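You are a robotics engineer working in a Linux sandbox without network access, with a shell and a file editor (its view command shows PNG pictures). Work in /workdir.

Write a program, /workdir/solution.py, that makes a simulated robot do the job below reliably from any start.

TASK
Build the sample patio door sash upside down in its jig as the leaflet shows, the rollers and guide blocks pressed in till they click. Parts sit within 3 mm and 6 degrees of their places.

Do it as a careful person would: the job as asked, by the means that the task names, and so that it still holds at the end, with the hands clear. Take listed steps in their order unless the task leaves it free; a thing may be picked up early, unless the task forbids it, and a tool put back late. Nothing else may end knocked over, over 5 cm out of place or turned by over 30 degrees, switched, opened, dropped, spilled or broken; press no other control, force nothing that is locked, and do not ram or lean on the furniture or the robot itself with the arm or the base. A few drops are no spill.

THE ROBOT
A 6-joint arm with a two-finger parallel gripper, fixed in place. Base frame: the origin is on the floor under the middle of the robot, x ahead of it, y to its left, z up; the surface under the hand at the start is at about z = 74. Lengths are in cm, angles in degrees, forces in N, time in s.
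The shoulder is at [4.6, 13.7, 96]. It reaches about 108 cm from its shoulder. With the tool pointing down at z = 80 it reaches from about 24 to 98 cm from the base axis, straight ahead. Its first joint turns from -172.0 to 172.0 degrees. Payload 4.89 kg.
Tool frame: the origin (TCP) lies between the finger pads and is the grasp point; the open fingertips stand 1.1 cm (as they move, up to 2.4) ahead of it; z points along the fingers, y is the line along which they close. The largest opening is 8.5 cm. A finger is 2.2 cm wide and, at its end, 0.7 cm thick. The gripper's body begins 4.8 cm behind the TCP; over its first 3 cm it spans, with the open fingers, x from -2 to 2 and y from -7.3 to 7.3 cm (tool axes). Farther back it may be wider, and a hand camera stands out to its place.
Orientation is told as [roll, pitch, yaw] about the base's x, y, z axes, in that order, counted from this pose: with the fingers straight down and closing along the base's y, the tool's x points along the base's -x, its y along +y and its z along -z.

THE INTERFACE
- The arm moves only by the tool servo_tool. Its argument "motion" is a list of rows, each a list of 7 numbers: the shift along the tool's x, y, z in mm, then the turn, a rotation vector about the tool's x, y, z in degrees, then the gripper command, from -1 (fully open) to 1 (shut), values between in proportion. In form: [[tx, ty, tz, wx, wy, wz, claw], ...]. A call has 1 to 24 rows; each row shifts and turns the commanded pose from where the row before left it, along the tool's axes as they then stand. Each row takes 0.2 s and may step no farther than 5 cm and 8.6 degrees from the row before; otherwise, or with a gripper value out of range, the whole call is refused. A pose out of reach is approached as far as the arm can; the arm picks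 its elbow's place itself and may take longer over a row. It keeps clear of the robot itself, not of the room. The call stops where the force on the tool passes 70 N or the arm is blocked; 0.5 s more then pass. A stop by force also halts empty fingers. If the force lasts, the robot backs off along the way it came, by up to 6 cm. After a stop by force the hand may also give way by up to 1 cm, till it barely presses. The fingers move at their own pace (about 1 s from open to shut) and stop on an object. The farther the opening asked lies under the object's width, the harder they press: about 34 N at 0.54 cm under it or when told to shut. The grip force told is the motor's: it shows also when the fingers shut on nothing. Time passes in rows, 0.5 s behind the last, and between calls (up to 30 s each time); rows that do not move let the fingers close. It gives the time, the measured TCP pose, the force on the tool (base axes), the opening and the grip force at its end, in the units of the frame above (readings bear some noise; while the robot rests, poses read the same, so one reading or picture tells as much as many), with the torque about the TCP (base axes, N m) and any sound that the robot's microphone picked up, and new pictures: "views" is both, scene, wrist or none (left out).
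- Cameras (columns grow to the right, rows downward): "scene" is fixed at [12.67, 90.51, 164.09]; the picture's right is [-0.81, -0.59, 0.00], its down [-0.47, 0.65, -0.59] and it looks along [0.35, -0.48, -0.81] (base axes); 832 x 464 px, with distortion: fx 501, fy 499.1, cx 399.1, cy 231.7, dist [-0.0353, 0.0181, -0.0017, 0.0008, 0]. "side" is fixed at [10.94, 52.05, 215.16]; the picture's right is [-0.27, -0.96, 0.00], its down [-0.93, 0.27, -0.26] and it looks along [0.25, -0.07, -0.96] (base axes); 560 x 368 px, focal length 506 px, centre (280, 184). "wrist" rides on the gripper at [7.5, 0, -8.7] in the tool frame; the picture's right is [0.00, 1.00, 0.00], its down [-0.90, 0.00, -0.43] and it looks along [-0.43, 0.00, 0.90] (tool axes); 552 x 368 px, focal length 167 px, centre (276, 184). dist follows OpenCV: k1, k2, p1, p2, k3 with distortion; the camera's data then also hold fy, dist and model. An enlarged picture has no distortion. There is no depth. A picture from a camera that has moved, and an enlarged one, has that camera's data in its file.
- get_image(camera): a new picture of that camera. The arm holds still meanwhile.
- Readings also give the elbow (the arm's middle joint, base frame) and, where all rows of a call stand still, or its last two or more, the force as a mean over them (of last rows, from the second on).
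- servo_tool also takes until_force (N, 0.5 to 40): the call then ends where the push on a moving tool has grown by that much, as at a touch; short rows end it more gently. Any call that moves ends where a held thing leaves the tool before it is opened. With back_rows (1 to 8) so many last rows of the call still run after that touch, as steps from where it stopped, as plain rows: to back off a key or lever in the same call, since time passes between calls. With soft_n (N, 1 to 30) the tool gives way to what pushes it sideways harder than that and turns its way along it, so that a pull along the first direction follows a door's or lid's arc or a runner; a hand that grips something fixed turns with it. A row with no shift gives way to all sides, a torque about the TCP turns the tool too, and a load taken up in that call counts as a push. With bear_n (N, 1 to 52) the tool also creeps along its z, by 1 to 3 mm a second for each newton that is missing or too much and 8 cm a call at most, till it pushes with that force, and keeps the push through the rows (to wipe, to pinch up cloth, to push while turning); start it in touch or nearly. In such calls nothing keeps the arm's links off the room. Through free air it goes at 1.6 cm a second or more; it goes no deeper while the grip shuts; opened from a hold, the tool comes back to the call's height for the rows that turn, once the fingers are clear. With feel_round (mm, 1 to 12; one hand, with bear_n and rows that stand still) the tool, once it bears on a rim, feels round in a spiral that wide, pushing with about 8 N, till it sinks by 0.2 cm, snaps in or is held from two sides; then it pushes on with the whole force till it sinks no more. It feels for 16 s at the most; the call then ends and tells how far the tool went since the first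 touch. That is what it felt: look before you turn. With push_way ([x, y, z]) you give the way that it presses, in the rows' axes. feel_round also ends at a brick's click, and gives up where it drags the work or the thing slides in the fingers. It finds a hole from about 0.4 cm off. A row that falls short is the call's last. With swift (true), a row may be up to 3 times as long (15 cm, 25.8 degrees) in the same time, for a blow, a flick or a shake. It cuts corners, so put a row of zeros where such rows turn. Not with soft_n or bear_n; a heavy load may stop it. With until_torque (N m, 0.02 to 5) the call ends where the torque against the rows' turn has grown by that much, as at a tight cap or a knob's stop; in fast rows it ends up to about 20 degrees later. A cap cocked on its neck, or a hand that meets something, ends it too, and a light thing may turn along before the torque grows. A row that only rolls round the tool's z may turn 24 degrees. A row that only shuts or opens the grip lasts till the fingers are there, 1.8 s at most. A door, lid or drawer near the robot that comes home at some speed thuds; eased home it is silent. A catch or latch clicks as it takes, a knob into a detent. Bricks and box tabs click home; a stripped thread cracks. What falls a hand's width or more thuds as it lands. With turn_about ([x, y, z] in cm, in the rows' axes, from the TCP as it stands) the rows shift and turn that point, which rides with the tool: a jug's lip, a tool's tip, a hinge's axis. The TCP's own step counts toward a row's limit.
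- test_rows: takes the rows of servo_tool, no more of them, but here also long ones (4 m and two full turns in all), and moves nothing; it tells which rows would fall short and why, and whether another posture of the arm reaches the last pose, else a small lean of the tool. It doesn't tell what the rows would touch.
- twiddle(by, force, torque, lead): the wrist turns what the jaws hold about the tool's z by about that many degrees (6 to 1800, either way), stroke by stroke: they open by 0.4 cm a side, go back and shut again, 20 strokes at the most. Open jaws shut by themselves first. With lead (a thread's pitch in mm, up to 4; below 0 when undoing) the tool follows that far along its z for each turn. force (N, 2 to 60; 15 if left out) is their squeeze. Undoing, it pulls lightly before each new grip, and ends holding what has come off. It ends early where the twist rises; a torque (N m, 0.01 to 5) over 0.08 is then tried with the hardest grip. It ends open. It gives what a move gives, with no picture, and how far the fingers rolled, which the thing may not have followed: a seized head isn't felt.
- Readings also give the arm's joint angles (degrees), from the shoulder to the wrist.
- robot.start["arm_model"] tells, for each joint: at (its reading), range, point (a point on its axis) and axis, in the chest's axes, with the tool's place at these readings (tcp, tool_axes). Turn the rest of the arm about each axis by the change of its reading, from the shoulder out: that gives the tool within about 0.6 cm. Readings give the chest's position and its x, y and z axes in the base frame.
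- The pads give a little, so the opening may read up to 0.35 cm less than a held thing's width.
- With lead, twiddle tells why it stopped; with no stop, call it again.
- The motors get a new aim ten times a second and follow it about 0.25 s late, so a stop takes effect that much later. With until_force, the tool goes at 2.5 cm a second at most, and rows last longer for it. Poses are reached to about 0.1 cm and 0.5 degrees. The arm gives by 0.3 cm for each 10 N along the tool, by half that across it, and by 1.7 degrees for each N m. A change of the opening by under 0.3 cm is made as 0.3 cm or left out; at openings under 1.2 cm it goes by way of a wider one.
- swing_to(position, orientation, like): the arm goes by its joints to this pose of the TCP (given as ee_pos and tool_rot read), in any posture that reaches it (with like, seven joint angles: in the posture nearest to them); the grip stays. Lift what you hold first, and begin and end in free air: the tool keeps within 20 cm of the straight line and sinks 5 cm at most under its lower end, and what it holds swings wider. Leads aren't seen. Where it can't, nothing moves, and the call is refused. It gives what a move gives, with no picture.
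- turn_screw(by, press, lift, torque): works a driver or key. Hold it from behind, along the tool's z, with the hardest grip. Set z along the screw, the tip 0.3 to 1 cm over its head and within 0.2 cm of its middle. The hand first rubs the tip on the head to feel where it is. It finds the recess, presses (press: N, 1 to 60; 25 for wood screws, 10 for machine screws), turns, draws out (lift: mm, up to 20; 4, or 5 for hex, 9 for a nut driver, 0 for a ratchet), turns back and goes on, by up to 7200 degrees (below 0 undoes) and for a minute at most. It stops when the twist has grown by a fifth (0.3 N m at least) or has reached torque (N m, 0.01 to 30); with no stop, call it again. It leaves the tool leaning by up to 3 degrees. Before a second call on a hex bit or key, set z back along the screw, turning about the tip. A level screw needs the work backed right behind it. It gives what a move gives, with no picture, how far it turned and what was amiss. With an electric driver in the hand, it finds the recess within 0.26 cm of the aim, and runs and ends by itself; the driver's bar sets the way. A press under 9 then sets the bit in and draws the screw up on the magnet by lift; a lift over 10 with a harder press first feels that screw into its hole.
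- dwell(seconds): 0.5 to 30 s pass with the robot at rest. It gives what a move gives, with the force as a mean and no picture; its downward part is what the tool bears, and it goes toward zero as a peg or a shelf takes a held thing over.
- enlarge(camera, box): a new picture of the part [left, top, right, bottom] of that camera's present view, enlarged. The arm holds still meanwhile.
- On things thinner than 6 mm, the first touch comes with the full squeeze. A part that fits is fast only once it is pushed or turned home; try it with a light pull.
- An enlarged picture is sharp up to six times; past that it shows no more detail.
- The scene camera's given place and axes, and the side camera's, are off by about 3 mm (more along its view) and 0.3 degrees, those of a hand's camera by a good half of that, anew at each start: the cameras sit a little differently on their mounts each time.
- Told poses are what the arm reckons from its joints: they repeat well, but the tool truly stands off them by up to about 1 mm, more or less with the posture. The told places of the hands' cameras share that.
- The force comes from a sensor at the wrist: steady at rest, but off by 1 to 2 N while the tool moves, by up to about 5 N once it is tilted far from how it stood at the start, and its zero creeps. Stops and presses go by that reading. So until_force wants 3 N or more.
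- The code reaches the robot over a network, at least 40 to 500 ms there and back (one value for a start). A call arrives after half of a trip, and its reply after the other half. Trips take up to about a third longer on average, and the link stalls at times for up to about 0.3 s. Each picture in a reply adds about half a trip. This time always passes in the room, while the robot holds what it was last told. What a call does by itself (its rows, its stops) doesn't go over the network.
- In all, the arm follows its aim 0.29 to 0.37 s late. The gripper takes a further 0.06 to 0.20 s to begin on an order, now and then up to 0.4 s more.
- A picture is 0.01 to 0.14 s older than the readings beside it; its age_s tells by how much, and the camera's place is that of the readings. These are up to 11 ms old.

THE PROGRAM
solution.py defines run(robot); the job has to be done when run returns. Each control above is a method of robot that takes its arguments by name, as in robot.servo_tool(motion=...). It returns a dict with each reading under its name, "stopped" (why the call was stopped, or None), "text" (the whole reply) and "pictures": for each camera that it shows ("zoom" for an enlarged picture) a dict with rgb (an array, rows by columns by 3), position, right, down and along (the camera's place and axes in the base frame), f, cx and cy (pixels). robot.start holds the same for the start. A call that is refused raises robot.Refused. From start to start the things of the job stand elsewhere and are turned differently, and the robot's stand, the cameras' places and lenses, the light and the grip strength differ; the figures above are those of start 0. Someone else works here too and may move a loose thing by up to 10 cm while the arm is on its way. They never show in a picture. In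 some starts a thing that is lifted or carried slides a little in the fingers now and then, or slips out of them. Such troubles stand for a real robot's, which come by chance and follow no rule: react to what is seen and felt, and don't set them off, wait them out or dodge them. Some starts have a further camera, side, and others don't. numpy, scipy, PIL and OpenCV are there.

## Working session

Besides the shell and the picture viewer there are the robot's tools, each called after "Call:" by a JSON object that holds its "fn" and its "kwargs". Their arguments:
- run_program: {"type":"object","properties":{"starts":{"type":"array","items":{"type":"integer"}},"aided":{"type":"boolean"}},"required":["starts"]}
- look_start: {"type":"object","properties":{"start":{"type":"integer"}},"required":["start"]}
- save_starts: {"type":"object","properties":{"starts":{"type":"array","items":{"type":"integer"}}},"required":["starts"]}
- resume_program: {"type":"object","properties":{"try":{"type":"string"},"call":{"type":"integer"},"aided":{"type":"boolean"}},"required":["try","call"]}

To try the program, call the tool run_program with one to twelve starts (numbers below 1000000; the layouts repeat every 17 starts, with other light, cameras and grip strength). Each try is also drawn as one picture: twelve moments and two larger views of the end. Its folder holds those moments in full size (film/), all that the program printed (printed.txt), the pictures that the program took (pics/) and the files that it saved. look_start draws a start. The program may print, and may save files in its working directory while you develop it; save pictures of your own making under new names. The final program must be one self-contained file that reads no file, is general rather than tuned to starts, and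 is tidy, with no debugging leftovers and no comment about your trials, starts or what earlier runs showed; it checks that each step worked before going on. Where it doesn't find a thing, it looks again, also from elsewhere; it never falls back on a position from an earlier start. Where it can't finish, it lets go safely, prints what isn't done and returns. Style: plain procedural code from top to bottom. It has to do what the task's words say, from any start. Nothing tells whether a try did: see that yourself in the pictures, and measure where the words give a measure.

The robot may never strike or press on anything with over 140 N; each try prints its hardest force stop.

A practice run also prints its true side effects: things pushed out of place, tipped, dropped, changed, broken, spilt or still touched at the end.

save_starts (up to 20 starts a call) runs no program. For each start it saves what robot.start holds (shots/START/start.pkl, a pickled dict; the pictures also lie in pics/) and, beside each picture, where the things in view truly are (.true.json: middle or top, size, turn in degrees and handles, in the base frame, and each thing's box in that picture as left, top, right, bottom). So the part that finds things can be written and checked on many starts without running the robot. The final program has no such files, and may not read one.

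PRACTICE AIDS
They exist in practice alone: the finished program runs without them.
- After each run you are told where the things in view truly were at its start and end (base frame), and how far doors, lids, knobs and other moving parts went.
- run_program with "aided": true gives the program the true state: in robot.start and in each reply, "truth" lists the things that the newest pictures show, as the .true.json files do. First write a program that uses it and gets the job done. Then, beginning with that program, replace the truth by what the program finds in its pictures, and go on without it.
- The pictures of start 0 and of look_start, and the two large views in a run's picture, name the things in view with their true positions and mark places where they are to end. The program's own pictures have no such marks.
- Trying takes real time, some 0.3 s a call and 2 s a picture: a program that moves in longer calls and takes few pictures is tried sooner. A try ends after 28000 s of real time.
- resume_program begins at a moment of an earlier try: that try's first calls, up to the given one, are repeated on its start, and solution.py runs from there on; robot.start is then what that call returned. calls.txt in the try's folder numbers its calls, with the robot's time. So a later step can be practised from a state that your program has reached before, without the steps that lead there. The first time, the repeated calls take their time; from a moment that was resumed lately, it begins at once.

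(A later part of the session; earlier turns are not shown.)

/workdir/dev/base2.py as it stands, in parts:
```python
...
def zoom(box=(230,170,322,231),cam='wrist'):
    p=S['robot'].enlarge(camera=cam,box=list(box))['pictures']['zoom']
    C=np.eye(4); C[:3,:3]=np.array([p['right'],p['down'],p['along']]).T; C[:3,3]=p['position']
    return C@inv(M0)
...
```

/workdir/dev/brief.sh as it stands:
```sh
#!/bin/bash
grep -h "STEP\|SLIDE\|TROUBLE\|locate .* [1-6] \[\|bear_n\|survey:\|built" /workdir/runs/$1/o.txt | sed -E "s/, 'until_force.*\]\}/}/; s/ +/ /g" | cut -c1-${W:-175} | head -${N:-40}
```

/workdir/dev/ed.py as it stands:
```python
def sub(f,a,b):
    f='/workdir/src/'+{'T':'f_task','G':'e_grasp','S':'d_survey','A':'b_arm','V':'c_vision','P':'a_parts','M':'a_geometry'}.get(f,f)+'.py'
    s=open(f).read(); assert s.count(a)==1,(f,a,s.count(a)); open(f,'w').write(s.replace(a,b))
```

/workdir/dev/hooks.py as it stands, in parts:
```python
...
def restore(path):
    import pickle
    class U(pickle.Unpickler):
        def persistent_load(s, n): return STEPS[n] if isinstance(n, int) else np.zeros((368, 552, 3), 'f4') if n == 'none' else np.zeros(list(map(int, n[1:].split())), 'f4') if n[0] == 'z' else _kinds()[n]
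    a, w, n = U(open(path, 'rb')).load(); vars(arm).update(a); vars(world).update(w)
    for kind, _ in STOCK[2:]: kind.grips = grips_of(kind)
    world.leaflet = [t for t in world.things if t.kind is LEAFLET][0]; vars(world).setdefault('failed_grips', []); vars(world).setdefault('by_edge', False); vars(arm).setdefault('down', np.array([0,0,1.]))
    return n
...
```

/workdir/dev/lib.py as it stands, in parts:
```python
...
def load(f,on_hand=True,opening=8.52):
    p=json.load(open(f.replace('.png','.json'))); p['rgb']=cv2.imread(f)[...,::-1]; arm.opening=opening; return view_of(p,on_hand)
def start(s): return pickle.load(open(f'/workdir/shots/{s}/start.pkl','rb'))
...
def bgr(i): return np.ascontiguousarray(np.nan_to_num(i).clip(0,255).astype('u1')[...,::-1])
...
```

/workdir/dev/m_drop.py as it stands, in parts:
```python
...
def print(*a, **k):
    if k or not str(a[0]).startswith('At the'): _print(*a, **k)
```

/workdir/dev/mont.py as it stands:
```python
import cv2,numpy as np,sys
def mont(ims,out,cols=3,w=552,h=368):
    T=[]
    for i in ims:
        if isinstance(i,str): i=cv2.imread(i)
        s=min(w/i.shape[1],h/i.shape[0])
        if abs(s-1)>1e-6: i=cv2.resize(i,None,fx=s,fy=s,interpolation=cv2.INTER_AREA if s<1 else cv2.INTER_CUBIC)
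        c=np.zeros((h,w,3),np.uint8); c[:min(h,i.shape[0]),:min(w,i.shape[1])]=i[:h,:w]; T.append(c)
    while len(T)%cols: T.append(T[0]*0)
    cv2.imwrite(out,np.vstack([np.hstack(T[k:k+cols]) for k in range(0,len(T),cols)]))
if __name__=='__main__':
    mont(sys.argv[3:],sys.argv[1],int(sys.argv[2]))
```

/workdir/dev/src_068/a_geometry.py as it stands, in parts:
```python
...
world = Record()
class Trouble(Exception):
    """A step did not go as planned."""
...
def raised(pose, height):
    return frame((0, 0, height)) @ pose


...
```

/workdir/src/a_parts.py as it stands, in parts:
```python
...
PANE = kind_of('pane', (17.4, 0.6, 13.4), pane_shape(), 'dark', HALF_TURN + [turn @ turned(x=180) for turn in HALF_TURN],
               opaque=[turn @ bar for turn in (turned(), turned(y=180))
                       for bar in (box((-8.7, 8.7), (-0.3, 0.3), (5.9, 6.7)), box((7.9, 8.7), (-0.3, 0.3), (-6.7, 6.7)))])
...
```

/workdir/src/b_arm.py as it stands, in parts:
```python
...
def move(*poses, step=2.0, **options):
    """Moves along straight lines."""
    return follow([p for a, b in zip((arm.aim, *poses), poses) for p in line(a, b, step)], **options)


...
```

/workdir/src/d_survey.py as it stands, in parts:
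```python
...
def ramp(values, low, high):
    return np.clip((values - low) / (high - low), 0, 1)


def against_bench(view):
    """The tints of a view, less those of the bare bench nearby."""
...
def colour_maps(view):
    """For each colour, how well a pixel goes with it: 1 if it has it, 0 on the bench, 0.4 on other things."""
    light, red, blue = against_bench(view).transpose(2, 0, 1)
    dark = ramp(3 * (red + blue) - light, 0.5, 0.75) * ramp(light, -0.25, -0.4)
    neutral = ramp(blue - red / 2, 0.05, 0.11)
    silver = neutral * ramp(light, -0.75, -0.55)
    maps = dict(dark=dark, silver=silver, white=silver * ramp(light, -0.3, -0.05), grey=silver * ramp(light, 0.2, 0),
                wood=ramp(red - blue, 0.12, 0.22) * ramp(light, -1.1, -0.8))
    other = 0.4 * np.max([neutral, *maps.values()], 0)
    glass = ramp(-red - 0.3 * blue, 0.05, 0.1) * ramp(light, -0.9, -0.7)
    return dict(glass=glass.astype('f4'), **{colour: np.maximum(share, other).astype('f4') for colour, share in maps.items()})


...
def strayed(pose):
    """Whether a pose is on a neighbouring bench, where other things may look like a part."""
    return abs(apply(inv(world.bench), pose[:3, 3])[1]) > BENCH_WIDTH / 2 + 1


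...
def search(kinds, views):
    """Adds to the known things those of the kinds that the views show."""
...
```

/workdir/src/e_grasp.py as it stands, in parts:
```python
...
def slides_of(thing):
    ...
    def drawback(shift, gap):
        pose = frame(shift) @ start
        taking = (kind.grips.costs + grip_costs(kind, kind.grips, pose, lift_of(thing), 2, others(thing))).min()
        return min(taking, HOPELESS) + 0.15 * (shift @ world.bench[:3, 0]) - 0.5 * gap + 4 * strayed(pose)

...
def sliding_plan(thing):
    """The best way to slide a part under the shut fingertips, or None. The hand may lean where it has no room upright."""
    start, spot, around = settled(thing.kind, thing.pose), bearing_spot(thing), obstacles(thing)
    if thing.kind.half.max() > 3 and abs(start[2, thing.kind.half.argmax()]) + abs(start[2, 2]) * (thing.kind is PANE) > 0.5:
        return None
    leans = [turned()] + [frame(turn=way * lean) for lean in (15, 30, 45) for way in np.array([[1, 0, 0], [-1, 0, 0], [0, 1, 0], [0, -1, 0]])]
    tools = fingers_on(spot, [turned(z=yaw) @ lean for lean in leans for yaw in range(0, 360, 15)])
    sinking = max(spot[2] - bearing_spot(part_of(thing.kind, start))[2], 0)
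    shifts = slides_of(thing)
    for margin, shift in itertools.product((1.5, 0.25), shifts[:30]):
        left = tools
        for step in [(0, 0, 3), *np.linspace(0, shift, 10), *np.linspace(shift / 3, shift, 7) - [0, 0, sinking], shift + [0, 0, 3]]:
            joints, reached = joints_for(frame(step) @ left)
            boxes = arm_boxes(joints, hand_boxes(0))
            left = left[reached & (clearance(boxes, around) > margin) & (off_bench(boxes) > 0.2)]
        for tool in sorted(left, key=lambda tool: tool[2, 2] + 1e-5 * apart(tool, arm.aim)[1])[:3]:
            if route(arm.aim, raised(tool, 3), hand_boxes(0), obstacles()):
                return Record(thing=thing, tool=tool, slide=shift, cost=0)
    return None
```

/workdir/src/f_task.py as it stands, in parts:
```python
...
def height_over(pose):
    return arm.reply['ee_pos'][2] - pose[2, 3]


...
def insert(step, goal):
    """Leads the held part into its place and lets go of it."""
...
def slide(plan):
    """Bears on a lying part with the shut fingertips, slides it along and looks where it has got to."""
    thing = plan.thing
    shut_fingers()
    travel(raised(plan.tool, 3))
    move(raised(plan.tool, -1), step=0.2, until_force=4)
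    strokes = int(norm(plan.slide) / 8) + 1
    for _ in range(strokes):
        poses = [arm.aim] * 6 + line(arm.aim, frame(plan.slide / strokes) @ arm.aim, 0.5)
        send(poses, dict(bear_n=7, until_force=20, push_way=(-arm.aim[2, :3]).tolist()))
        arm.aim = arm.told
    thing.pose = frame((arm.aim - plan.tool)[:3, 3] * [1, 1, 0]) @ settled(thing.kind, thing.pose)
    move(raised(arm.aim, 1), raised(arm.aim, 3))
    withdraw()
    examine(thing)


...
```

Call:
{"fn": "resume_program", "kwargs": {"try": "067_start15", "call": 246, "aided": true}}

```text
start 15: the program ran to its end; ended at 655 s after 65 calls; force stops 0; side effects: none; picture: runs/075_start15/film.png
truly, at the start (base frame, cm): head rail middle [64.6, 53.3, 75.6], turned -86.0 degrees; corner peg middle [67.5, 36.9, 76.5], turned -174.0 degrees; corner peg middle [70.6, 62.5, 76.5], turned 157.0 degrees; corner peg middle [72.9, 71.9, 76.5], turned 4.0 degrees; corner peg middle [69.8, 44.6, 76.5], turned 144.0 degrees; sash stile middle [98.7, 2.4, 80.0], turned -154.0 degrees; sash stile middle [69.1, 28.3, 80.0], turned -130.0 degrees; acrylic pane middle [83.1, 61.1, 81.5], turned -98.0 degrees; roller rail middle [63.6, 24.1, 76.2], turned -91.0 degrees; dust seal middle [90.9, 28.4, 75.2], turned -1.0 degrees; sash roller middle [69.1, 9.2, 74.7], turned -102.0 degrees; guide block middle [68.8, -0.1, 75.1], turned -17.0 degrees; sash roller middle [91.7, 8.4, 74.7], turned -78.0 degrees; guide block middle [71.2, 16.5, 75.1], turned -34.0 degrees
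truly, at the end (base frame, cm): head rail middle [78.5, 32.5, 76.4], turned -90.0 degrees; corner peg middle [66.5, 59.2, 74.8], turned 115.0 degrees; corner peg middle [78.5, 42.4, 77.9], turned 180.0 degrees; corner peg middle [72.9, 71.9, 76.5], turned 4.0 degrees; corner peg middle [78.4, 22.6, 77.9], turned 91.0 degrees; sash stile middle [78.6, 42.4, 84.0], turned -91.0 degrees; sash stile middle [78.4, 22.6, 84.0], turned 91.0 degrees; acrylic pane middle [78.4, 32.5, 83.9], turned -90.0 degrees; roller rail middle [78.5, 3.1, 76.2], turned -120.0 degrees; dust seal middle [90.9, 28.4, 75.2], turned -1.0 degrees; sash roller middle [69.1, 9.2, 74.7], turned -102.0 degrees; guide block middle [68.8, -0.1, 75.1], turned -17.0 degrees; sash roller middle [91.7, 8.4, 74.7], turned -78.0 degrees; guide block middle [71.2, 16.5, 75.1], turned -34.0 degrees; leaflet middle [97.8, 52.5, 88.7], turned -90.0 degrees; pane holder middle [83.3, 61.0, 75.5], turned -98.0 degrees
left ['first upper peg', 'second upper peg', 'roller rail', 'first roller', 'second roller', 'first guide block', 'second guide block', 'dust seal']
```

Call:
{"fn": "resume_program", "kwargs": {"try": "067_start41", "call": 746, "aided": true}}

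```text
start 41: the program ran to its end; ended at 1659 s after 76 calls; force stops 0; side effects: none; picture: runs/076_start41/film.png
truly, at the start (base frame, cm): head rail middle [50.1, 59.4, 75.6], turned -87.0 degrees; corner peg middle [56.0, 55.6, 76.5], turned -33.0 degrees; corner peg middle [55.6, 64.6, 76.5], turned 164.0 degrees; corner peg middle [55.6, 38.6, 76.5], turned -144.0 degrees; corner peg middle [54.3, 43.8, 76.5], turned 27.0 degrees; sash stile middle [48.3, 21.2, 80.0], turned 82.0 degrees; sash stile middle [47.8, 4.9, 80.0], turned 86.0 degrees; acrylic pane middle [68.8, 60.0, 81.5], turned -90.0 degrees; roller rail middle [54.2, 21.8, 76.2], turned -86.0 degrees; dust seal middle [67.1, -4.8, 75.2], turned 165.0 degrees; sash roller middle [47.5, 14.9, 74.7], turned -167.0 degrees; guide block middle [76.5, 17.8, 75.1], turned 139.0 degrees; sash roller middle [70.0, 7.9, 74.7], turned 115.0 degrees; guide block middle [72.0, 15.9, 75.1], turned 159.0 degrees; oil bottle middle [72.0, -14.3, 78.9], turned -90.0 degrees; track brush middle [68.7, -20.3, 78.3], turned -90.0 degrees
truly, at the end (base frame, cm): head rail middle [63.5, 32.6, 76.4], turned -90.0 degrees; corner peg middle [63.4, 42.5, 77.9], turned -90.0 degrees; corner peg middle [63.4, 42.5, 89.9], turned -180.0 degrees; corner peg middle [63.6, 22.7, 77.9], turned -180.0 degrees; corner peg middle [63.6, 22.7, 89.9], turned 0.0 degrees; sash stile middle [63.6, 22.7, 84.0], turned 91.0 degrees; sash stile middle [63.5, 42.5, 84.0], turned -90.0 degrees; acrylic pane middle [63.5, 32.5, 83.9], turned -90.0 degrees; roller rail middle [63.4, 32.6, 92.2], turned -90.0 degrees; dust seal middle [67.1, -4.8, 75.2], turned 165.0 degrees; sash roller middle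 [63.5, 27.1, 93.9], turned -89.0 degrees; guide block middle [63.4, 42.5, 94.3], turned 1.0 degrees; sash roller middle [63.4, 38.1, 93.9], turned 91.0 degrees; guide block middle [63.5, 22.7, 94.3], turned -180.0 degrees; leaflet middle [81.8, 53.0, 88.7], turned -94.0 degrees; pane holder middle [69.1, 60.0, 75.5], turned -90.0 degrees
left ['dust seal']
```

```bash
cd /workdir; N=16 dev/brief.sh 074_start139; grep -n "stopped\|thud\|heard" runs/074_start139/o.txt | cut -c1-220 | head; N=8 dev/brief.sh 076_start41; python3 - <<'EOF'
import cv2,glob,numpy as np
a=sorted(glob.glob('/workdir/runs/068_start139/film/*')); b=sorted(glob.glob('/workdir/runs/074_start139/film/*'))
print(a[-3:],b[:2],b[-2:])
ims=[cv2.resize(cv2.imread(f),(700,390)) for f in (a[-1],a[-2],b[0],b[-1])]
cv2.imwrite('/tmp/a.png',np.vstack([np.hstack(ims[:2]),np.hstack(ims[2:])]))
EOF
```

```text
[13] locate roller 5 [ 80.04 -16.71 74.7 ] [90. 0. 92.6] cover -0.05 q 0.84 491 merit 1.33 ERR [-0.06 0.09 0. ] yaw 92.6/93.0 tilt 90.0/90
[15] locate guide block 5 [61.46 82.22 75.1 ] [ 0. 0. 90.3] cover -0.07 q 0.46 391 merit 0.04 ERR [-6.54 60.42 0. ] yaw 90.3/-170.0 tilt 0.0/0
[18] survey: missing ['guide block'] []
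[20] SLIDE roller [ 80.04 -16.71 74.7 ] [90. 0. 92.6] [-17.85 6.5 0. ] [ 79.22 -16.21 78.05] [180. 30. 105.]
[21] servo 19 {'bear_n': 7} [0.9 0.19] t1191.2 [73.24, -14.15, 79.77] [-0.2, -30.1, -74.8] F[-0.3, 0.3, 0.0] w0.0 
[21] servo 19 {'bear_n': 7} [3.16 0.53] t1195.7 [67.53, -12.0, 76.62] [0.3, -30.4, -75.1] F[4.1, -1.8, 8.5] w0.0 
[21] servo 19 {'bear_n': 7} [0.18 0.2 ] t1200.2 [61.48, -9.73, 76.51] [0.1, -30.3, -75.0] F[3.1, -0.5, 4.4] w0.0 
[22] locate roller 5 [ 64.99 -13.94 76.57] [ 50.9 -79.8 128. ] cover -0.07 q 0.08 426 merit 0.00 ERR [-15.11 2.86 1.87] yaw 128.0/93.0 tilt 83.6/90
[24] locate guide block 5 [ 61.49 -10.86 75.1 ] [-90. 0. 86.] cover 0.14 q 0.17 383 merit 0.02 ERR [ -6.51 -32.66 0. ] yaw 86.0/-170.0 tilt 90.0/0
[24] TROUBLE no roller was found
[29] locate roller 5 [86.57 1.17 75.97] [ 67.9 -16.3 -22.6] cover 1.17 q 0.32 475 merit 0.37 ERR [ 6.47 17.97 1.27] yaw -22.6/93.0 tilt 68.8/90
[30] locate roller 5 [61.96 81.49 76.48] [ -79.7 -63.1 -134. ] cover -0.05 q 0.35 410 merit 0.00 ERR [-11.64 54.49 -17.42] yaw -134.0/91.0 tilt 85.3/0
[31] locate guide block 5 [61.86 82.79 75.1 ] [180. 0. -86.8] cover -0.07 q 0.46 405 merit 0.03 ERR [-6.14 60.99 0. ] yaw -86.8/-170.0 tilt 0.0/0
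[38] locate roller 5 [86.56 1.14 76.18] [ 67.6 -13.9 -23.1] cover 1.17 q 0.31 520 merit 0.36 ERR [ 6.46 17.94 1.48] yaw -23.1/93.0 tilt 68.3/90
[39] locate guide block 5 [86.55 1.54 75.1 ] [ 90. -0. 102.8] cover -0.05 q 0.26 393 merit 0.00 ERR [ 18.55 -20.26 0. ] yaw 102.8/-170.0 tilt 90.0/0
[45] locate roller 5 [100.55 -3.52 74.05] [ 41.2 0.9 -89.3] cover 0.35 q 0.30 281 merit 0.10 ERR [20.45 13.28 -0.65] yaw -89.3/93.0 tilt 41.2/90
69:[21]   servo 21 {'until_force': 4} [0.04 0.11] t1186.8 [79.25, -16.24, 80.67] [-0.1, -30.1, -74.9] F[-0.7, -0.6, 1.2] w0.0 stopped in row 5: the force on the tool changed by as much as was asked; the commanded pos 
[3] survey: missing [] []
[5] STEP second guide block guide block 19.99 pick [85.84 20.57 76.79] [ 179.5 37.4 -156.7] place [51.91 6.02 77.28] [179.5 37.4 143.3] 3.50 30 False
[7] locate guide block 5 [53.2 4.71 74.97] [ 67.5 0. -157.1] cover 1.07 q 0.70 406 merit 0.75 ERR [-0.1 -0.09 -0.03] yaw -157.1/23.0 tilt 67.5/68
[8] STEP second guide block guide block 7.65 pick [52.37 6.68 76.45] [-180. -52.5 -67.1] place [63.31 41.87 97.4 ] [-180. 15. -89.7] 2.20 0.00 True
[9] DUMP 821 second guide block built
['/workdir/runs/068_start139/film/09_819s.png', '/workdir/runs/068_start139/film/10_959s.png', '/workdir/runs/068_start139/film/11_1081s.png'] ['/workdir/runs/074_start139/film/00_0s.png', '/workdir/runs/074_start139/film/01_66s.png'] ['/workdir/runs/074_start139/film/10_1802s.png', '/workdir/runs/074_start139/film/11_2167s.png']
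```

View /tmp/a.png

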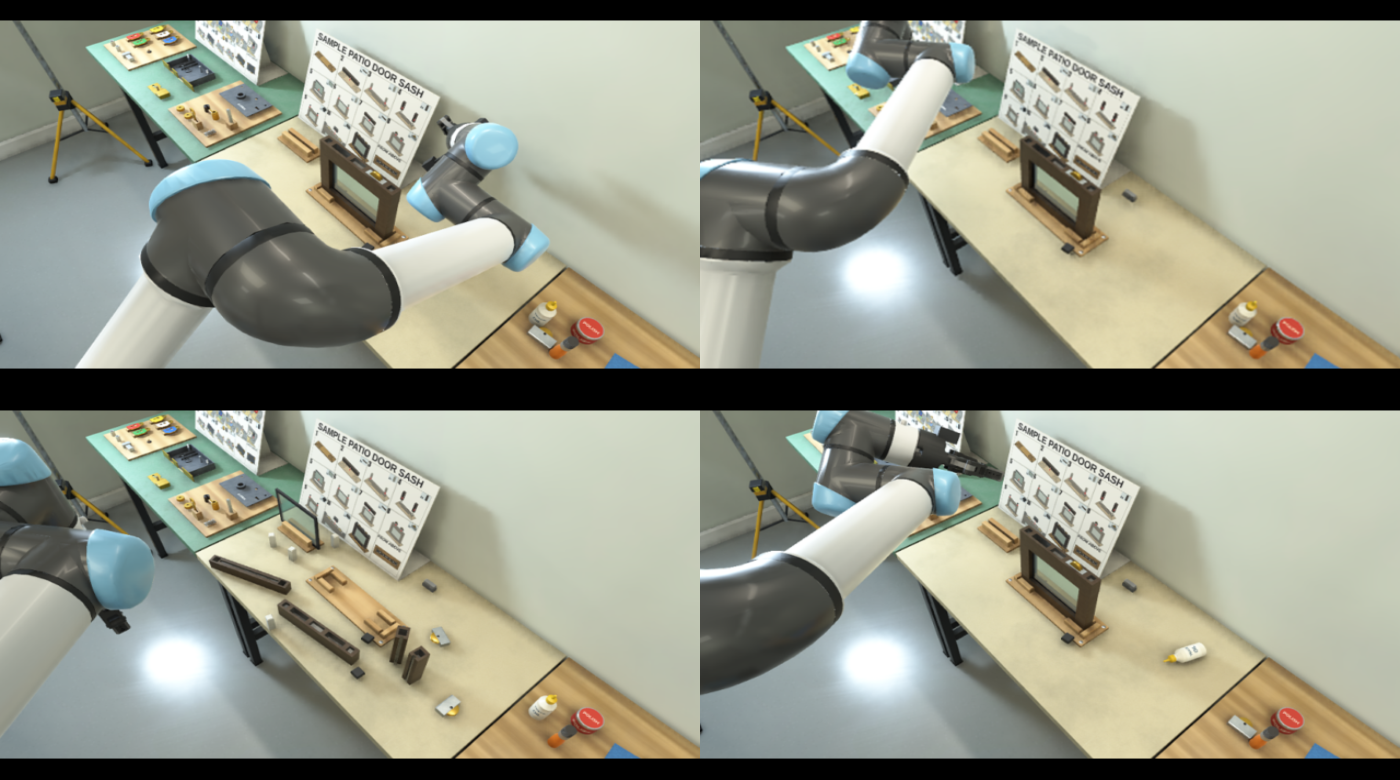

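```bash
cd /workdir/dev; cat > /tmp/e1.py <<'EOF'
exec(open('/workdir/dev/ed.py').read())
sub('G',''' - 0.5 * gap + 4 * strayed(pose)''',''' - 0.5 * gap''')
sub('G','''    if thing.kind.half.max() > 3 and abs(start[2, thing.kind.half.argmax()]) + abs(start[2, 2]) * (thing.kind is PANE) > 0.5:
        return None
''','''    if start[2, 3] > world.top + 3 or strayed(thing.pose):
        return None
''')
sub('T','''    move(raised(plan.tool, -1), step=0.2, until_force=4)
    strokes''','''    move(raised(plan.tool, -1), step=0.2, until_force=4)
    if height_over(plan.tool) > 1.8:
        raise Trouble(f'the fingers did not get through to the {thing.kind.name}')
    strokes''')
sub('S','''    glass = ramp(-red - 0.3 * blue, 0.05, 0.1) * ramp(light, -0.9, -0.7)''','''    green = -red - 0.3 * blue
    glass = ramp(green, 0.05, 0.1) * ramp(green, 0.32, 0.26) * ramp(light, -0.9, -0.7)''')
EOF
python3 /tmp/e1.py; cat > /tmp/g.py <<'EOF'
import sys; sys.path.insert(0,'/workdir/dev')
from lib import *
out=[]
for run,n in (('073_start131',None),('071_start17',None)):
    d='/workdir/runs/'+run; restore(sorted(glob.glob(d+'/s_*.pkl'))[0])
    fs=sorted(glob.glob(d+'/pics/*zoom.png'),key=lambda f:int(os.path.basename(f).split('_')[0]))
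    for f in fs[1:4] if run[:3]=='073' else fs[-9:-8]:
        v=load(f,opening=0); l,r,b=against_bench(v).transpose(2,0,1); g=-r-0.3*b
        out.append(np.hstack([bgr(v.image),cv2.applyColorMap(np.clip(g*500,0,255).astype('u1'),cv2.COLORMAP_JET),bgr(np.dstack([colour_maps(v)['glass']*255]*3))]))
cv2.imwrite('/tmp/a.png',cv2.resize(np.vstack(out),None,fx=.7,fy=.7))
EOF
python3 /tmp/g.py; R=$(cd ../runs; grep -l "TROUBLE the pane slipped" 0[3-6]*/o.txt | cut -d/ -f1 | xargs); echo $R; timeout 500 python3 t32.py $R 2>&1 | cut -c1-210
```

```text
036_start59 036_start60 036_start61 036_start62 036_start63 036_start64 036_start65 036_start66 043_start0 043_start1 043_start2 043_start3 043_start4 043_start5 043_start6 043_start7 043_start8 043_start9 054_start121 059_start1 059_start8 067_start14 067_start15 067_start16 067_start17 067_start20 067_start45 067_start6
036_start59 148 8 ['[83.1  48.87 78.46] [-46.8  -0.1 -90.5] q0.66 m0.84 ERR [ 0.    0.07 -0.14] yaw -90.5/-90.0 tilt 46.8/48'] [0.84, 0.03, 0.84]
036_start60 152 8 ['[70.04 38.52 76.59] [ 66.7   0.1 -98.6] q0.67 m0.63 ERR [ 0.24 -0.08 -0.21] yaw -98.6/-98.0 tilt 66.7/68'] [0.63, 0.03, 0.0]
036_start61 148 8 ['[72.78 38.38 77.63] [ -99.5   -6.6 -125. ] q0.65 m0.57 ERR [ 0.18 -0.22 -0.17] yaw -125.0/-125.0 tilt 80.6/82'] [0.57, 0.0, 0.04]
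036_start62 172 8 ['[70.9  63.29 75.49] [-102.1    0.6   19.6] q0.68 m0.80 ERR [ 0.1   0.09 -0.11] yaw 19.6/-160.0 tilt 77.9/79'] [0.8, 0.8, 0.8]
036_start63 147 8 ['[82.19 46.02 80.59] [156.4   0.4 -92.2] q0.76 m0.98 ERR [0.79 0.02 0.19] yaw -92.2/-92.0 tilt 23.6/17'] [0.85, 0.98, 0.04]
036_start64 149 8 ['[75.6  49.63 76.44] [ 67.7  -0.3 -93.3] q0.68 m0.67 ERR [ 0.3  -0.07 -0.16] yaw -93.3/-93.0 tilt 67.7/69'] [0.67, 0.67, 0.03]
036_start65 147 8 ['[75.96 47.4  80.35] [-161.5    0.1   92.6] q0.75 m0.95 ERR [ 0.06  0.   -0.05] yaw 92.6/-87.0 tilt 18.5/20'] [0.95, 0.95, 0.0]
036_start66 149 8 ['[78.87 53.33 76.59] [-106.2    3.1  170.1] q0.66 m0.77 ERR [ 0.07 -0.07 -0.01] yaw 170.1/170.0 tilt 73.8/74'] [0.77, 0.77, 0.0]
043_start0 161 8 ['[47.3  67.28 74.29] [ 90.    0.  -93.5] q0.62 m0.73 ERR [ 0.2   0.08 -0.01] yaw -93.5/-94.0 tilt 90.0/90'] [0.73, 0.73, 0.73]
043_start1 153 8 ['[46.1  71.99 74.3 ] [90.   0.  88.8] q0.63 m0.74 ERR [-0.   -0.11 -0.  ] yaw 88.8/-91.0 tilt 90.0/90'] [0.74, 0.74, 0.0]
043_start2 146 8 ['[65.8  62.75 76.5 ] [  89.8   14.4 -176.2] q0.69 m0.69 ERR [-0.    0.15 -0.1 ] yaw -176.2/4.0 tilt 89.8/88'] [0.69, 0.69, 0.69]
043_start3 148 8 ['[60.76 56.66 74.24] [ 90.    0.  -87.5] q0.68 m0.80 ERR [ 0.06  0.06 -0.06] yaw -87.5/-87.0 tilt 90.0/90'] [0.8, 0.8, 0.0]
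043_start4 146 8 ['[55.8  67.04 74.31] [-90.    0.   92.6] q0.63 m0.73 ERR [0.   0.14 0.01] yaw 92.6/-87.0 tilt 90.0/90'] [0.73, 0.73, 0.13]
043_start5 153 8 ['[52.21 98.03 74.25] [-90.   0.  90.] q0.33 m0.06 ERR [18.91 14.63 73.95] yaw 90.0/-89.0 tilt 90.0/90'] [0.05, 0.0, 0.06]
043_start6 149 8 ['[59.55 46.12 82.98] [ -4.7  81.2 -93.5] q0.44 m0.10 ERR [ 2.05  0.32 -0.12] yaw -93.5/-170.0 tilt 81.3/90'] [0.1, 0.04, 0.0]
043_start7 145 8 ['[48.63 76.03 82.19] [ 28.6 -81.2 146.9] q0.40 m0.02 ERR [-10.77  33.23   0.69] yaw 146.9/-90.0 tilt 82.3/0'] [0.02, 0.0, 0.0]
043_start8 148 8 ['[78.99 58.67 76.68] [ 69.3   1.1 -94.3] q0.71 m0.76 ERR [-0.01  0.07 -0.02] yaw -94.3/-94.0 tilt 69.3/110'] [0.76, 0.76, 0.0]
043_start9 146 8 ['[56.07 55.96 77.32] [ -85.7  -18.4 -100. ] q0.65 m0.68 ERR [0.07 0.06 0.02] yaw -100.0/-100.0 tilt 85.9/94'] [0.68, 0.68, 0.0]
054_start121 173 8 ['[44.88 76.21 80.53] [-9.  -0.6 -0.1] q0.42 m0.02 ERR [-13.22  19.71  -0.17] yaw -0.1/-80.0 tilt 9.0/0'] [0.02, 0.0, 0.0]
054_start121 200 8 ['[44.88 76.21 80.53] [-9.  -0.6 -0.1] q0.42 m0.02 ERR [-13.92  19.41   5.13] yaw -0.1/-65.0 tilt 9.0/81'] [0.02, 0.0, 0.0]
059_start1 326 8 ['[59.66 45.08 84.62] [-166.8   85.4  108.1] q0.46 m0.14 ERR [ 1.16 -0.72 -1.28] yaw 108.1/3.0 tilt 85.5/90'] [0.14, 0.03, 0.0]
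059_start8 439 8 ['[64.5  62.15 74.28] [  90.     0.  -100.5] q0.65 m0.77 ERR [-0.1   0.05 -0.02] yaw -100.5/-101.0 tilt 90.0/90'] [0.77, 0.77, 0.77]
067_start14 151 8 ['[49.78 58.7  74.24] [90.  -0.  93.5] q0.59 m0.70 ERR [-0.02 -0.   -0.06] yaw 93.5/-87.0 tilt 90.0/90'] [0.7, 0.7, 0.04]
067_start15 180 8 ['[71.83 34.76 76.76] [-74.7  -5.6 -71.3] q0.62 m0.73 ERR [ 0.03 -0.04  0.06] yaw -71.3/-71.0 tilt 74.8/75'] [0.73, 0.73, 0.0]
067_start16 334 8 ['[63.21 62.37 76.05] [-106.1    0.6   90.2] q0.68 m0.70 ERR [ 0.11  0.07 -0.05] yaw 90.2/-90.0 tilt 73.9/74'] [0.7, 0.7, 0.04]
067_start17 233 8 ['[50.39 51.14 75.56] [-102.4    0.2   89.7] q0.59 m0.63 ERR [-0.01 -0.06 -0.04] yaw 89.7/-90.0 tilt 77.6/79'] [0.63, 0.0, 0.02]
067_start20 148 8 ['[62.35 52.63 74.63] [-86.5  -1.  -85.3] q0.68 m0.82 ERR [ 0.05 -0.07 -0.07] yaw -85.3/-85.0 tilt 86.5/93'] [0.82, 0.82, 0.04]
067_start45 211 8 ['[66.29 63.36 76.63] [-77.4   7.2  30.1] q0.67 m0.74 ERR [-0.01 -0.04  0.03] yaw 30.1/-150.0 tilt 77.5/102'] [0.74, 0.74, 0.07]
067_start6 181 8 ['[59.35 43.18 90.6 ] [ -0.6  41.3 -88.8] q0.48 m0.19 ERR [ 0.65 -0.52 -0.7 ] yaw -88.8/-89.0 tilt 41.3/42'] [0.19, 0.03, 0.0]
```

View /tmp/a.png

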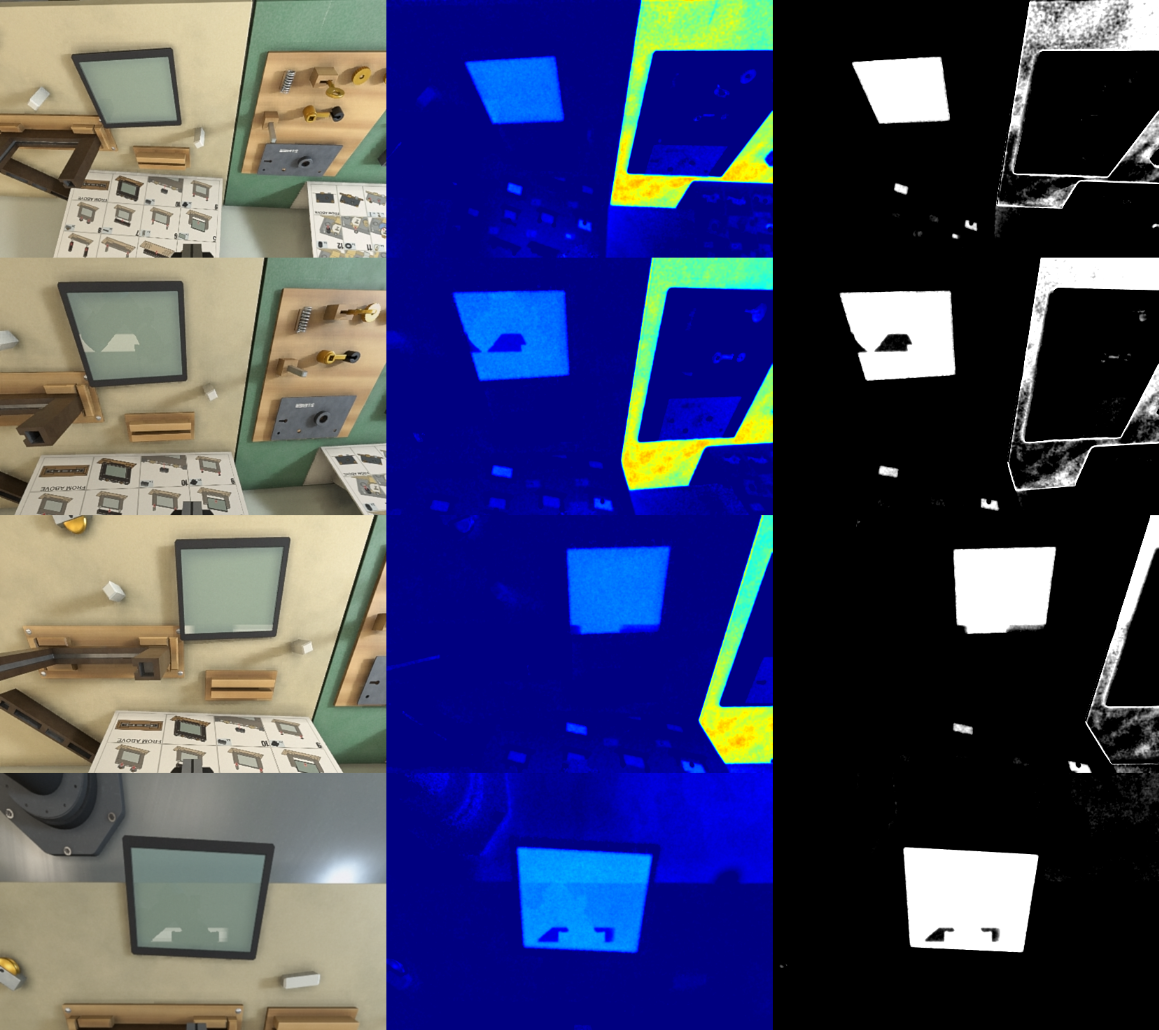

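```bash
cd /workdir/dev; python3 - <<'EOF'
exec(open('/workdir/dev/ed.py').read())
sub('S','ramp(green, 0.32, 0.26)','ramp(green, 0.23, 0.19)')
EOF
cat > t34.py <<'EOF'
import glob,re,numpy as np
def nums(s): return np.array([float(x) for x in re.findall(r'-?\d+\.?\d*',s)])
for f in sorted(glob.glob('/workdir/runs/0*/o.txt')):
    L=open(f).read().split('\n')
    for i,l in enumerate(L):
        m=re.search(r'TROUBLE the (.*) slipped out',l)
        if not m: continue
        kind=m.group(1); back=L[max(0,i-8):i]
        if any('DROP' in b for b in back): continue
        k=[j for j in range(max(0,i-6),i) if 'left the tool' in L[j]]
        if not k: continue
        s=L[k[0]]; p=re.search(r't[\d.]+ (\[.*?\]) (\[.*?\]).* w([\d.]+) stopped in row (\d+)',s)
        st=[x for x in L[:i] if 'STEP' in x][-1]
        nxt=[x for x in L[i:i+400] if re.search(r'\] look '+kind+r' \[',x) or re.search(r'locate '+kind+r' [56] \[.*merit (0\.[3-9]|1\.)',x)]
        print(f.split('/')[3],kind,p and (p.group(1),p.group(2),'w',p.group(3),'row',p.group(4)),'W',st.split()[-3],'->',nxt and re.sub(' +',' ',re.search(r' (\[.*?\] \[.*?\])',nxt[0]).group(1)))
EOF
python3 t34.py | cut -c1-200
```

```text
021_start1 roller ('[45.36, 32.84, 84.54]', '[12.8, 50.3, 159.4]', 'w', '0.24', 'row', '18') W -30.] -> [45.31 23.78 74.69] [-90. 0. 80.]
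023_start4 head rail ('[58.96, 5.32, 99.61]', '[0.5, 47.1, -119.5]', 'w', '0.0', 'row', '5') W 60.] -> []
026_start20 corner peg ('[69.63, 58.48, 97.04]', '[0.3, 14.8, -121.8]', 'w', '0.0', 'row', '6') W 1.60 -> [70.74 60.73 76.47] [ 0. 0. 58.5]
026_start20 roller rail ('[64.63, 29.85, 93.21]', '[0.1, -0.1, -86.6]', 'w', '0.0', 'row', '7') W 2.60 -> [57.42 29.73 75.27] [-90. 0. 98.]
027_start20 roller ('[81.0, 18.82, 101.55]', '[-28.6, 14.4, 105.8]', 'w', '0.68', 'row', '24') W 5.00 -> [88.37 19.66 74.67] [-90. 0. 134.4]
027_start20 roller ('[80.23, 17.48, 103.89]', '[-0.1, 0.0, -135.7]', 'w', '2.16', 'row', '11') W 5.00 -> [82. 18.34 74.67] [-90. 0. 136.9]
027_start20 guide block ('[64.29, 25.66, 100.82]', '[-0.1, -30.2, 10.2]', 'w', '0.0', 'row', '9') W 2.20 -> []
028_start34 head rail ('[45.82, 66.44, 91.47]', '[0.1, -0.1, 87.8]', 'w', '0.0', 'row', '5') W 2.60 -> [41.98 68.03 75.26] [-90. 0. 88.]
028_start34 roller ('[73.53, 33.0, 90.5]', '[0.0, -14.8, 43.7]', 'w', '0.55', 'row', '4') W 5.50 -> [48.35 21.92 74.66] [-90. 0. 45.4]
028_start34 roller ('[64.35, 33.69, 102.48]', '[-50.8, -13.2, 78.8]', 'w', '1.11', 'row', '7') W 5.00 -> [73.89 32.78 76.46] [165.9 90. 0. ]
028_start42 guide block ('[79.46, 11.8, 87.89]', '[-0.2, 0.2, 103.2]', 'w', '0.0', 'row', '6') W 2.20 -> [83.13 12.28 75.1 ] [ 0. 0. 13.2]
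028_start45 corner peg ('[75.92, 70.98, 90.34]', '[-2.2, 40.5, -174.0]', 'w', '0.0', 'row', '9') W 2.50 -> [72.04 77.1 74.78] [90. 0. 96.]
028_start45 roller ('[84.62, 32.88, 78.63]', '[0.1, 0.1, -0.2]', 'w', '0.0', 'row', '1') W 5.00 -> [83.96 33.06 74.68] [90. 0. 90.6]
028_start47 corner peg ('[62.54, 41.62, 96.31]', '[1.3, 11.4, 115.3]', 'w', '0.0', 'row', '24') W 1.60 -> [66.98 70.2 76.46] [ 0. 0. 24.6]
028_start47 roller rail ('[82.64, 19.75, 91.26]', '[-0.2, 15.4, 59.8]', 'w', '0.0', 'row', '5') W 2.60 -> [82.54 18.49 76.16] [ 0. 0. 60.7]
031_start41 roller ('[52.79, 4.84, 77.95]', '[0.1, -0.3, 29.9]', 'w', '3.07', 'row', '5') W 5.00 -> [53.49 4.62 74.65] [ 90. 0. 116.4]
035_start51 roller ('[50.32, 22.78, 90.58]', '[-0.2, -0.1, 135.2]', 'w', '0.0', 'row', '6') W 5.00 -> [57.71 12.45 74.7 ] [-90. 0. 90.2]
035_start57 stile ('[44.75, 38.64, 93.14]', '[0.2, -0.1, 90.2]', 'w', '0.0', 'row', '14') W 2.60 -> [50.06 34.08 76.48] [ -78.4 0.4 -120. ]
035_start57 corner peg ('[51.54, 45.14, 93.49]', '[0.1, 0.0, -84.1]', 'w', '0.0', 'row', '8') W 1.60 -> [47.84 44.52 76.5 ] [ 0. 0. 99.3]
035_start57 guide block ('[68.3, 29.55, 85.31]', '[-0.2, 0.0, 31.3]', 'w', '0.0', 'row', '3') W 2.20 -> [66.65 27.24 75.1 ] [ 0. 0. 121.3]
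035_start57 dust seal ('[63.84, 9.7, 88.34]', '[0.0, 0.0, 122.5]', 'w', '0.0', 'row', '6') W 1.14 -> [64.07 9.66 75.2 ] [ 0. 0. 125.]
038_start67 stile ('[72.32, 16.28, 91.39]', '[-0.2, 0.0, 3.0]', 'w', '0.0', 'row', '9') W 3.20 -> [71.14 14.28 75.56] [ 93.3 -90. 0. ]
038_start67 stile ('[60.32, 37.88, 99.31]', '[0.3, 0.0, -69.6]', 'w', '0.0', 'row', '21') W 2.60 -> [53.89 38.92 78.19] [-70.4 4.9 73.2]
038_start67 stile ('[56.03, 41.9, 89.4]', '[-24.8, 34.1, 137.6]', 'w', '0.0', 'row', '6') W 3.20 -> [53.48 37.5 75.26] [90. 0. 25.9]
038_start67 stile ('[53.52, 53.23, 83.87]', '[-15.5, -25.3, -4.7]', 'w', '0.0', 'row', '13') W 3.20 -> [52.18 53.14 75.26] [90. 0. 60.2]
038_start73 head rail ('[60.59, 67.22, 86.77]', '[-0.1, 15.0, -101.3]', 'w', '0.0', 'row', '5') W 2.60 -> [62.34 71.78 75.54] [ 0. 0. 79.5]
038_start75 stile ('[48.29, 5.49, 91.27]', '[-0.2, -0.2, 80.7]', 'w', '0.0', 'row', '5') W 2.60 -> [48.26 5.09 80. ] [ 0. 0. 83.9]
038_start76 roller rail ('[64.17, 34.15, 91.75]', '[0.4, 0.2, 81.0]', 'w', '0.0', 'row', '7') W 2.60 -> [60.43 34.6 75.29] [90. 0. 77.5]
038_start77 corner peg ('[52.52, 56.49, 91.23]', '[0.4, -0.2, 54.6]', 'w', '0.0', 'row', '6') W 1.60 -> [53.45 58.98 76.51] [ 0. 0. 54.5]
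038_start77 roller ('[72.87, 26.78, 102.2]', '[-7.4, 8.6, 127.3]', 'w', '0.68', 'row', '16') W 5.00 -> [75.09 24.22 76.51] [-155.7 90. 0. ]
041_start87 roller ('[62.83, 33.82, 110.28]', '[-45.4, -74.8, 45.5]', 'w', '0.16', 'row', '4') W 5.00 -> [81.43 16.05 74.68] [-90. 0. 44.]
041_start92 roller ('[47.34, 15.76, 86.87]', '[-0.1, -45.1, -78.1]', 'w', '3.89', 'row', '5') W 5.00 -> [44.29 15.21 74.67] [-90. 0. 5.5]
042_start93 corner peg ('[65.59, 45.52, 86.89]', '[0.1, 0.5, -80.4]', 'w', '0.0', 'row', '11') W 1.60 -> [63.8 48.81 76.5 ] [ 0. 0. 20.9]
042_start93 corner peg ('[73.45, 47.53, 86.01]', '[-0.5, -0.1, -89.6]', 'w', '0.0', 'row', '8') W 1.60 -> [68.6 72.01 76.5 ] [ 0. 0. 63.9]
042_start93 guide block ('[73.31, 47.64, 99.8]', '[0.4, 0.1, 89.9]', 'w', '0.0', 'row', '5') W 2.20 -> []
042_start95 roller ('[58.37, 18.04, 81.92]', '[0.1, -0.2, -151.5]', 'w', '1.68', 'row', '2') W 5.00 -> [64.67 18.03 74.67] [-90. 0. 153.2]
054_start121 head rail ('[51.01, 60.46, 84.42]', '[0.3, 29.9, 86.1]', 'w', '0.0', 'row', '5') W 2.60 -> [50.62 61.38 75.58] [ 0. 0. 83.6]
054_start121 pane ('[58.68, 49.97, 106.89]', '[-2.1, 0.1, 97.5]', 'w', '0.0', 'row', '15') W 0.60 -> [58.16 56.46 80.68] [ -0.5 0.2 100. ]
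054_start121 pane ('[57.99, 47.34, 101.09]', '[-0.7, 0.3, 99.8]', 'w', '0.0', 'row', '6') W 0.60 -> [58.83 56.9 75.28] [ 80.6 -0.1 115.4]
054_start121 corner peg ('[58.94, 45.12, 99.84]', '[0.3, 60.2, -179.7]', 'w', '0.0', 'row', '10') W 1.60 -> [61. 56.35 74.78] [90. 0. 95.5]
054_start121 roller rail ('[55.51, 29.94, 96.36]', '[-0.1, 0.0, 92.6]', 'w', '0.0', 'row', '9') W 2.60 -> [53.59 31.88 76.18] [ 0. 0. 91.8]
054_start121 roller rail ('[53.5, 31.91, 87.7]', '[0.1, -0.2, -88.3]', 'w', '0.0', 'row', '5') W 2.60 -> [53.52 31.97 76.18] [ 0. 0. 91.2]
054_start125 corner peg ('[48.16, 66.95, 86.75]', '[0.2, 0.0, -48.5]', 'w', '0.0', 'row', '8') W 1.60 -> [41.06 42.26 76.52] [ 0. 0. 15.2]
054_start125 roller ('[55.4, 44.46, 102.32]', '[0.2, 0.1, 89.2]', 'w', '0.0', 'row', '24') W 0.84 -> [52.88 39.57 75.87] [ 0. 0. 91.1]
054_start125 roller ('[52.13, 39.58, 80.23]', '[0.1, -14.9, 1.1]', 'w', '0.0', 'row', '2') W 2.40 -> [35.71 37.82 75.16] [ 40.2 0.2 -90.2]
054_start126 roller ('[56.36, 23.72, 103.46]', '[0.1, 0.2, 89.6]', 'w', '0.0', 'row', '17') W 0.84 -> [56. 23.12 75.84] [ 0. 0. 78.8]
054_start127 head rail ('[62.01, 60.9, 88.19]', '[-0.1, 0.1, 88.6]', 'w', '0.0', 'row', '5') W 2.60 -> [64.42 60.14 75.59] [ 0. 0. 90.2]
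054_start127 roller ('[72.36, 7.39, 89.76]', '[-0.2, 0.0, 60.2]', 'w', '2.21', 'row', '5') W 5.00 -> [78.04 7.55 74.69] [-90. 0. 92.6]
054_start127 roller ('[69.9, 10.84, 83.82]', '[-31.8, 35.2, 77.8]', 'w', '1.57', 'row', '17') W 5.00 -> [73.27 12.6 74.69] [-90. 0. 11.1]
054_start127 roller ('[71.36, 12.49, 89.17]', '[-0.2, 0.3, 100.9]', 'w', '1.93', 'row', '5') W 5.00 -> [68.93 11.67 74.69] [-90. 0. 104.1]
054_start127 roller ('[68.2, 8.77, 88.03]', '[0.1, 0.0, -166.1]', 'w', '2.16', 'row', '4') W 5.00 -> [69.21 10.54 74.69] [-90. 0. 104.]
054_start128 dust seal ('[65.14, 26.91, 103.68]', '[0.1, 0.6, 57.3]', 'w', '0.0', 'row', '24') W 1.14 -> []
055_start125 roller ('[50.72, 47.8, 100.41]', '[120.4, -89.7, -120.8]', 'w', '3.57', 'row', '5') W 5.00 -> [49.83 47.68 74.72] [-90. 0. 88.7]
059_start0 roller ('[48.08, 22.37, 78.01]', '[0.0, 0.4, 135.4]', 'w', '2.92', 'row', '2') W 5.00 -> [48.8 21.52 74.69] [-90. 0. 42.1]
059_start10 corner peg ('[59.04, 41.55, 90.37]', '[32.1, 3.7, -0.3]', 'w', '0.0', 'row', '20') W 1.60 -> [63.76 54.57 74.76] [ 90. 0. 150.5]
059_start8 stile ('[72.45, 17.96, 92.88]', '[0.0, -0.4, 15.4]', 'w', '0.0', 'row', '7') W 2.60 -> [86.06 25. 79.98] [ 0. 0. 150.7]
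059_start8 stile ('[67.41, 18.93, 85.04]', '[-40.4, -22.0, 56.3]', 'w', '0.0', 'row', '15') W 3.20 -> [69.94 6.21 75.28] [ 90. 0. -65.2]
067_start20 corner peg ('[68.59, 38.35, 99.31]', '[-0.2, 14.4, 127.2]', 'w', '0.0', 'row', '18') W 1.60 -> [83.73 52.51 76.46] [ 0. 0. 81.1]
067_start20 roller rail ('[63.19, 30.14, 89.33]', '[0.2, 0.1, -84.1]', 'w', '0.0', 'row', '6') W 2.60 -> [61.12 30.77 76.16] [ 0. 0. 97.2]
067_start20 guide block ('[66.64, 22.47, 90.86]', '[0.0, -30.2, 10.2]', 'w', '0.0', 'row', '7') W 2.20 -> [67.96 22.81 75.06] [ 0. 0. 170.5]
067_start41 corner peg ('[63.38, 42.44, 85.67]', '[-0.2, -0.3, 90.3]', 'w', '0.0', 'row', '9') W 1.60 -> [55.53 64.49 76.46] [ 0. 0. 75.7]
```

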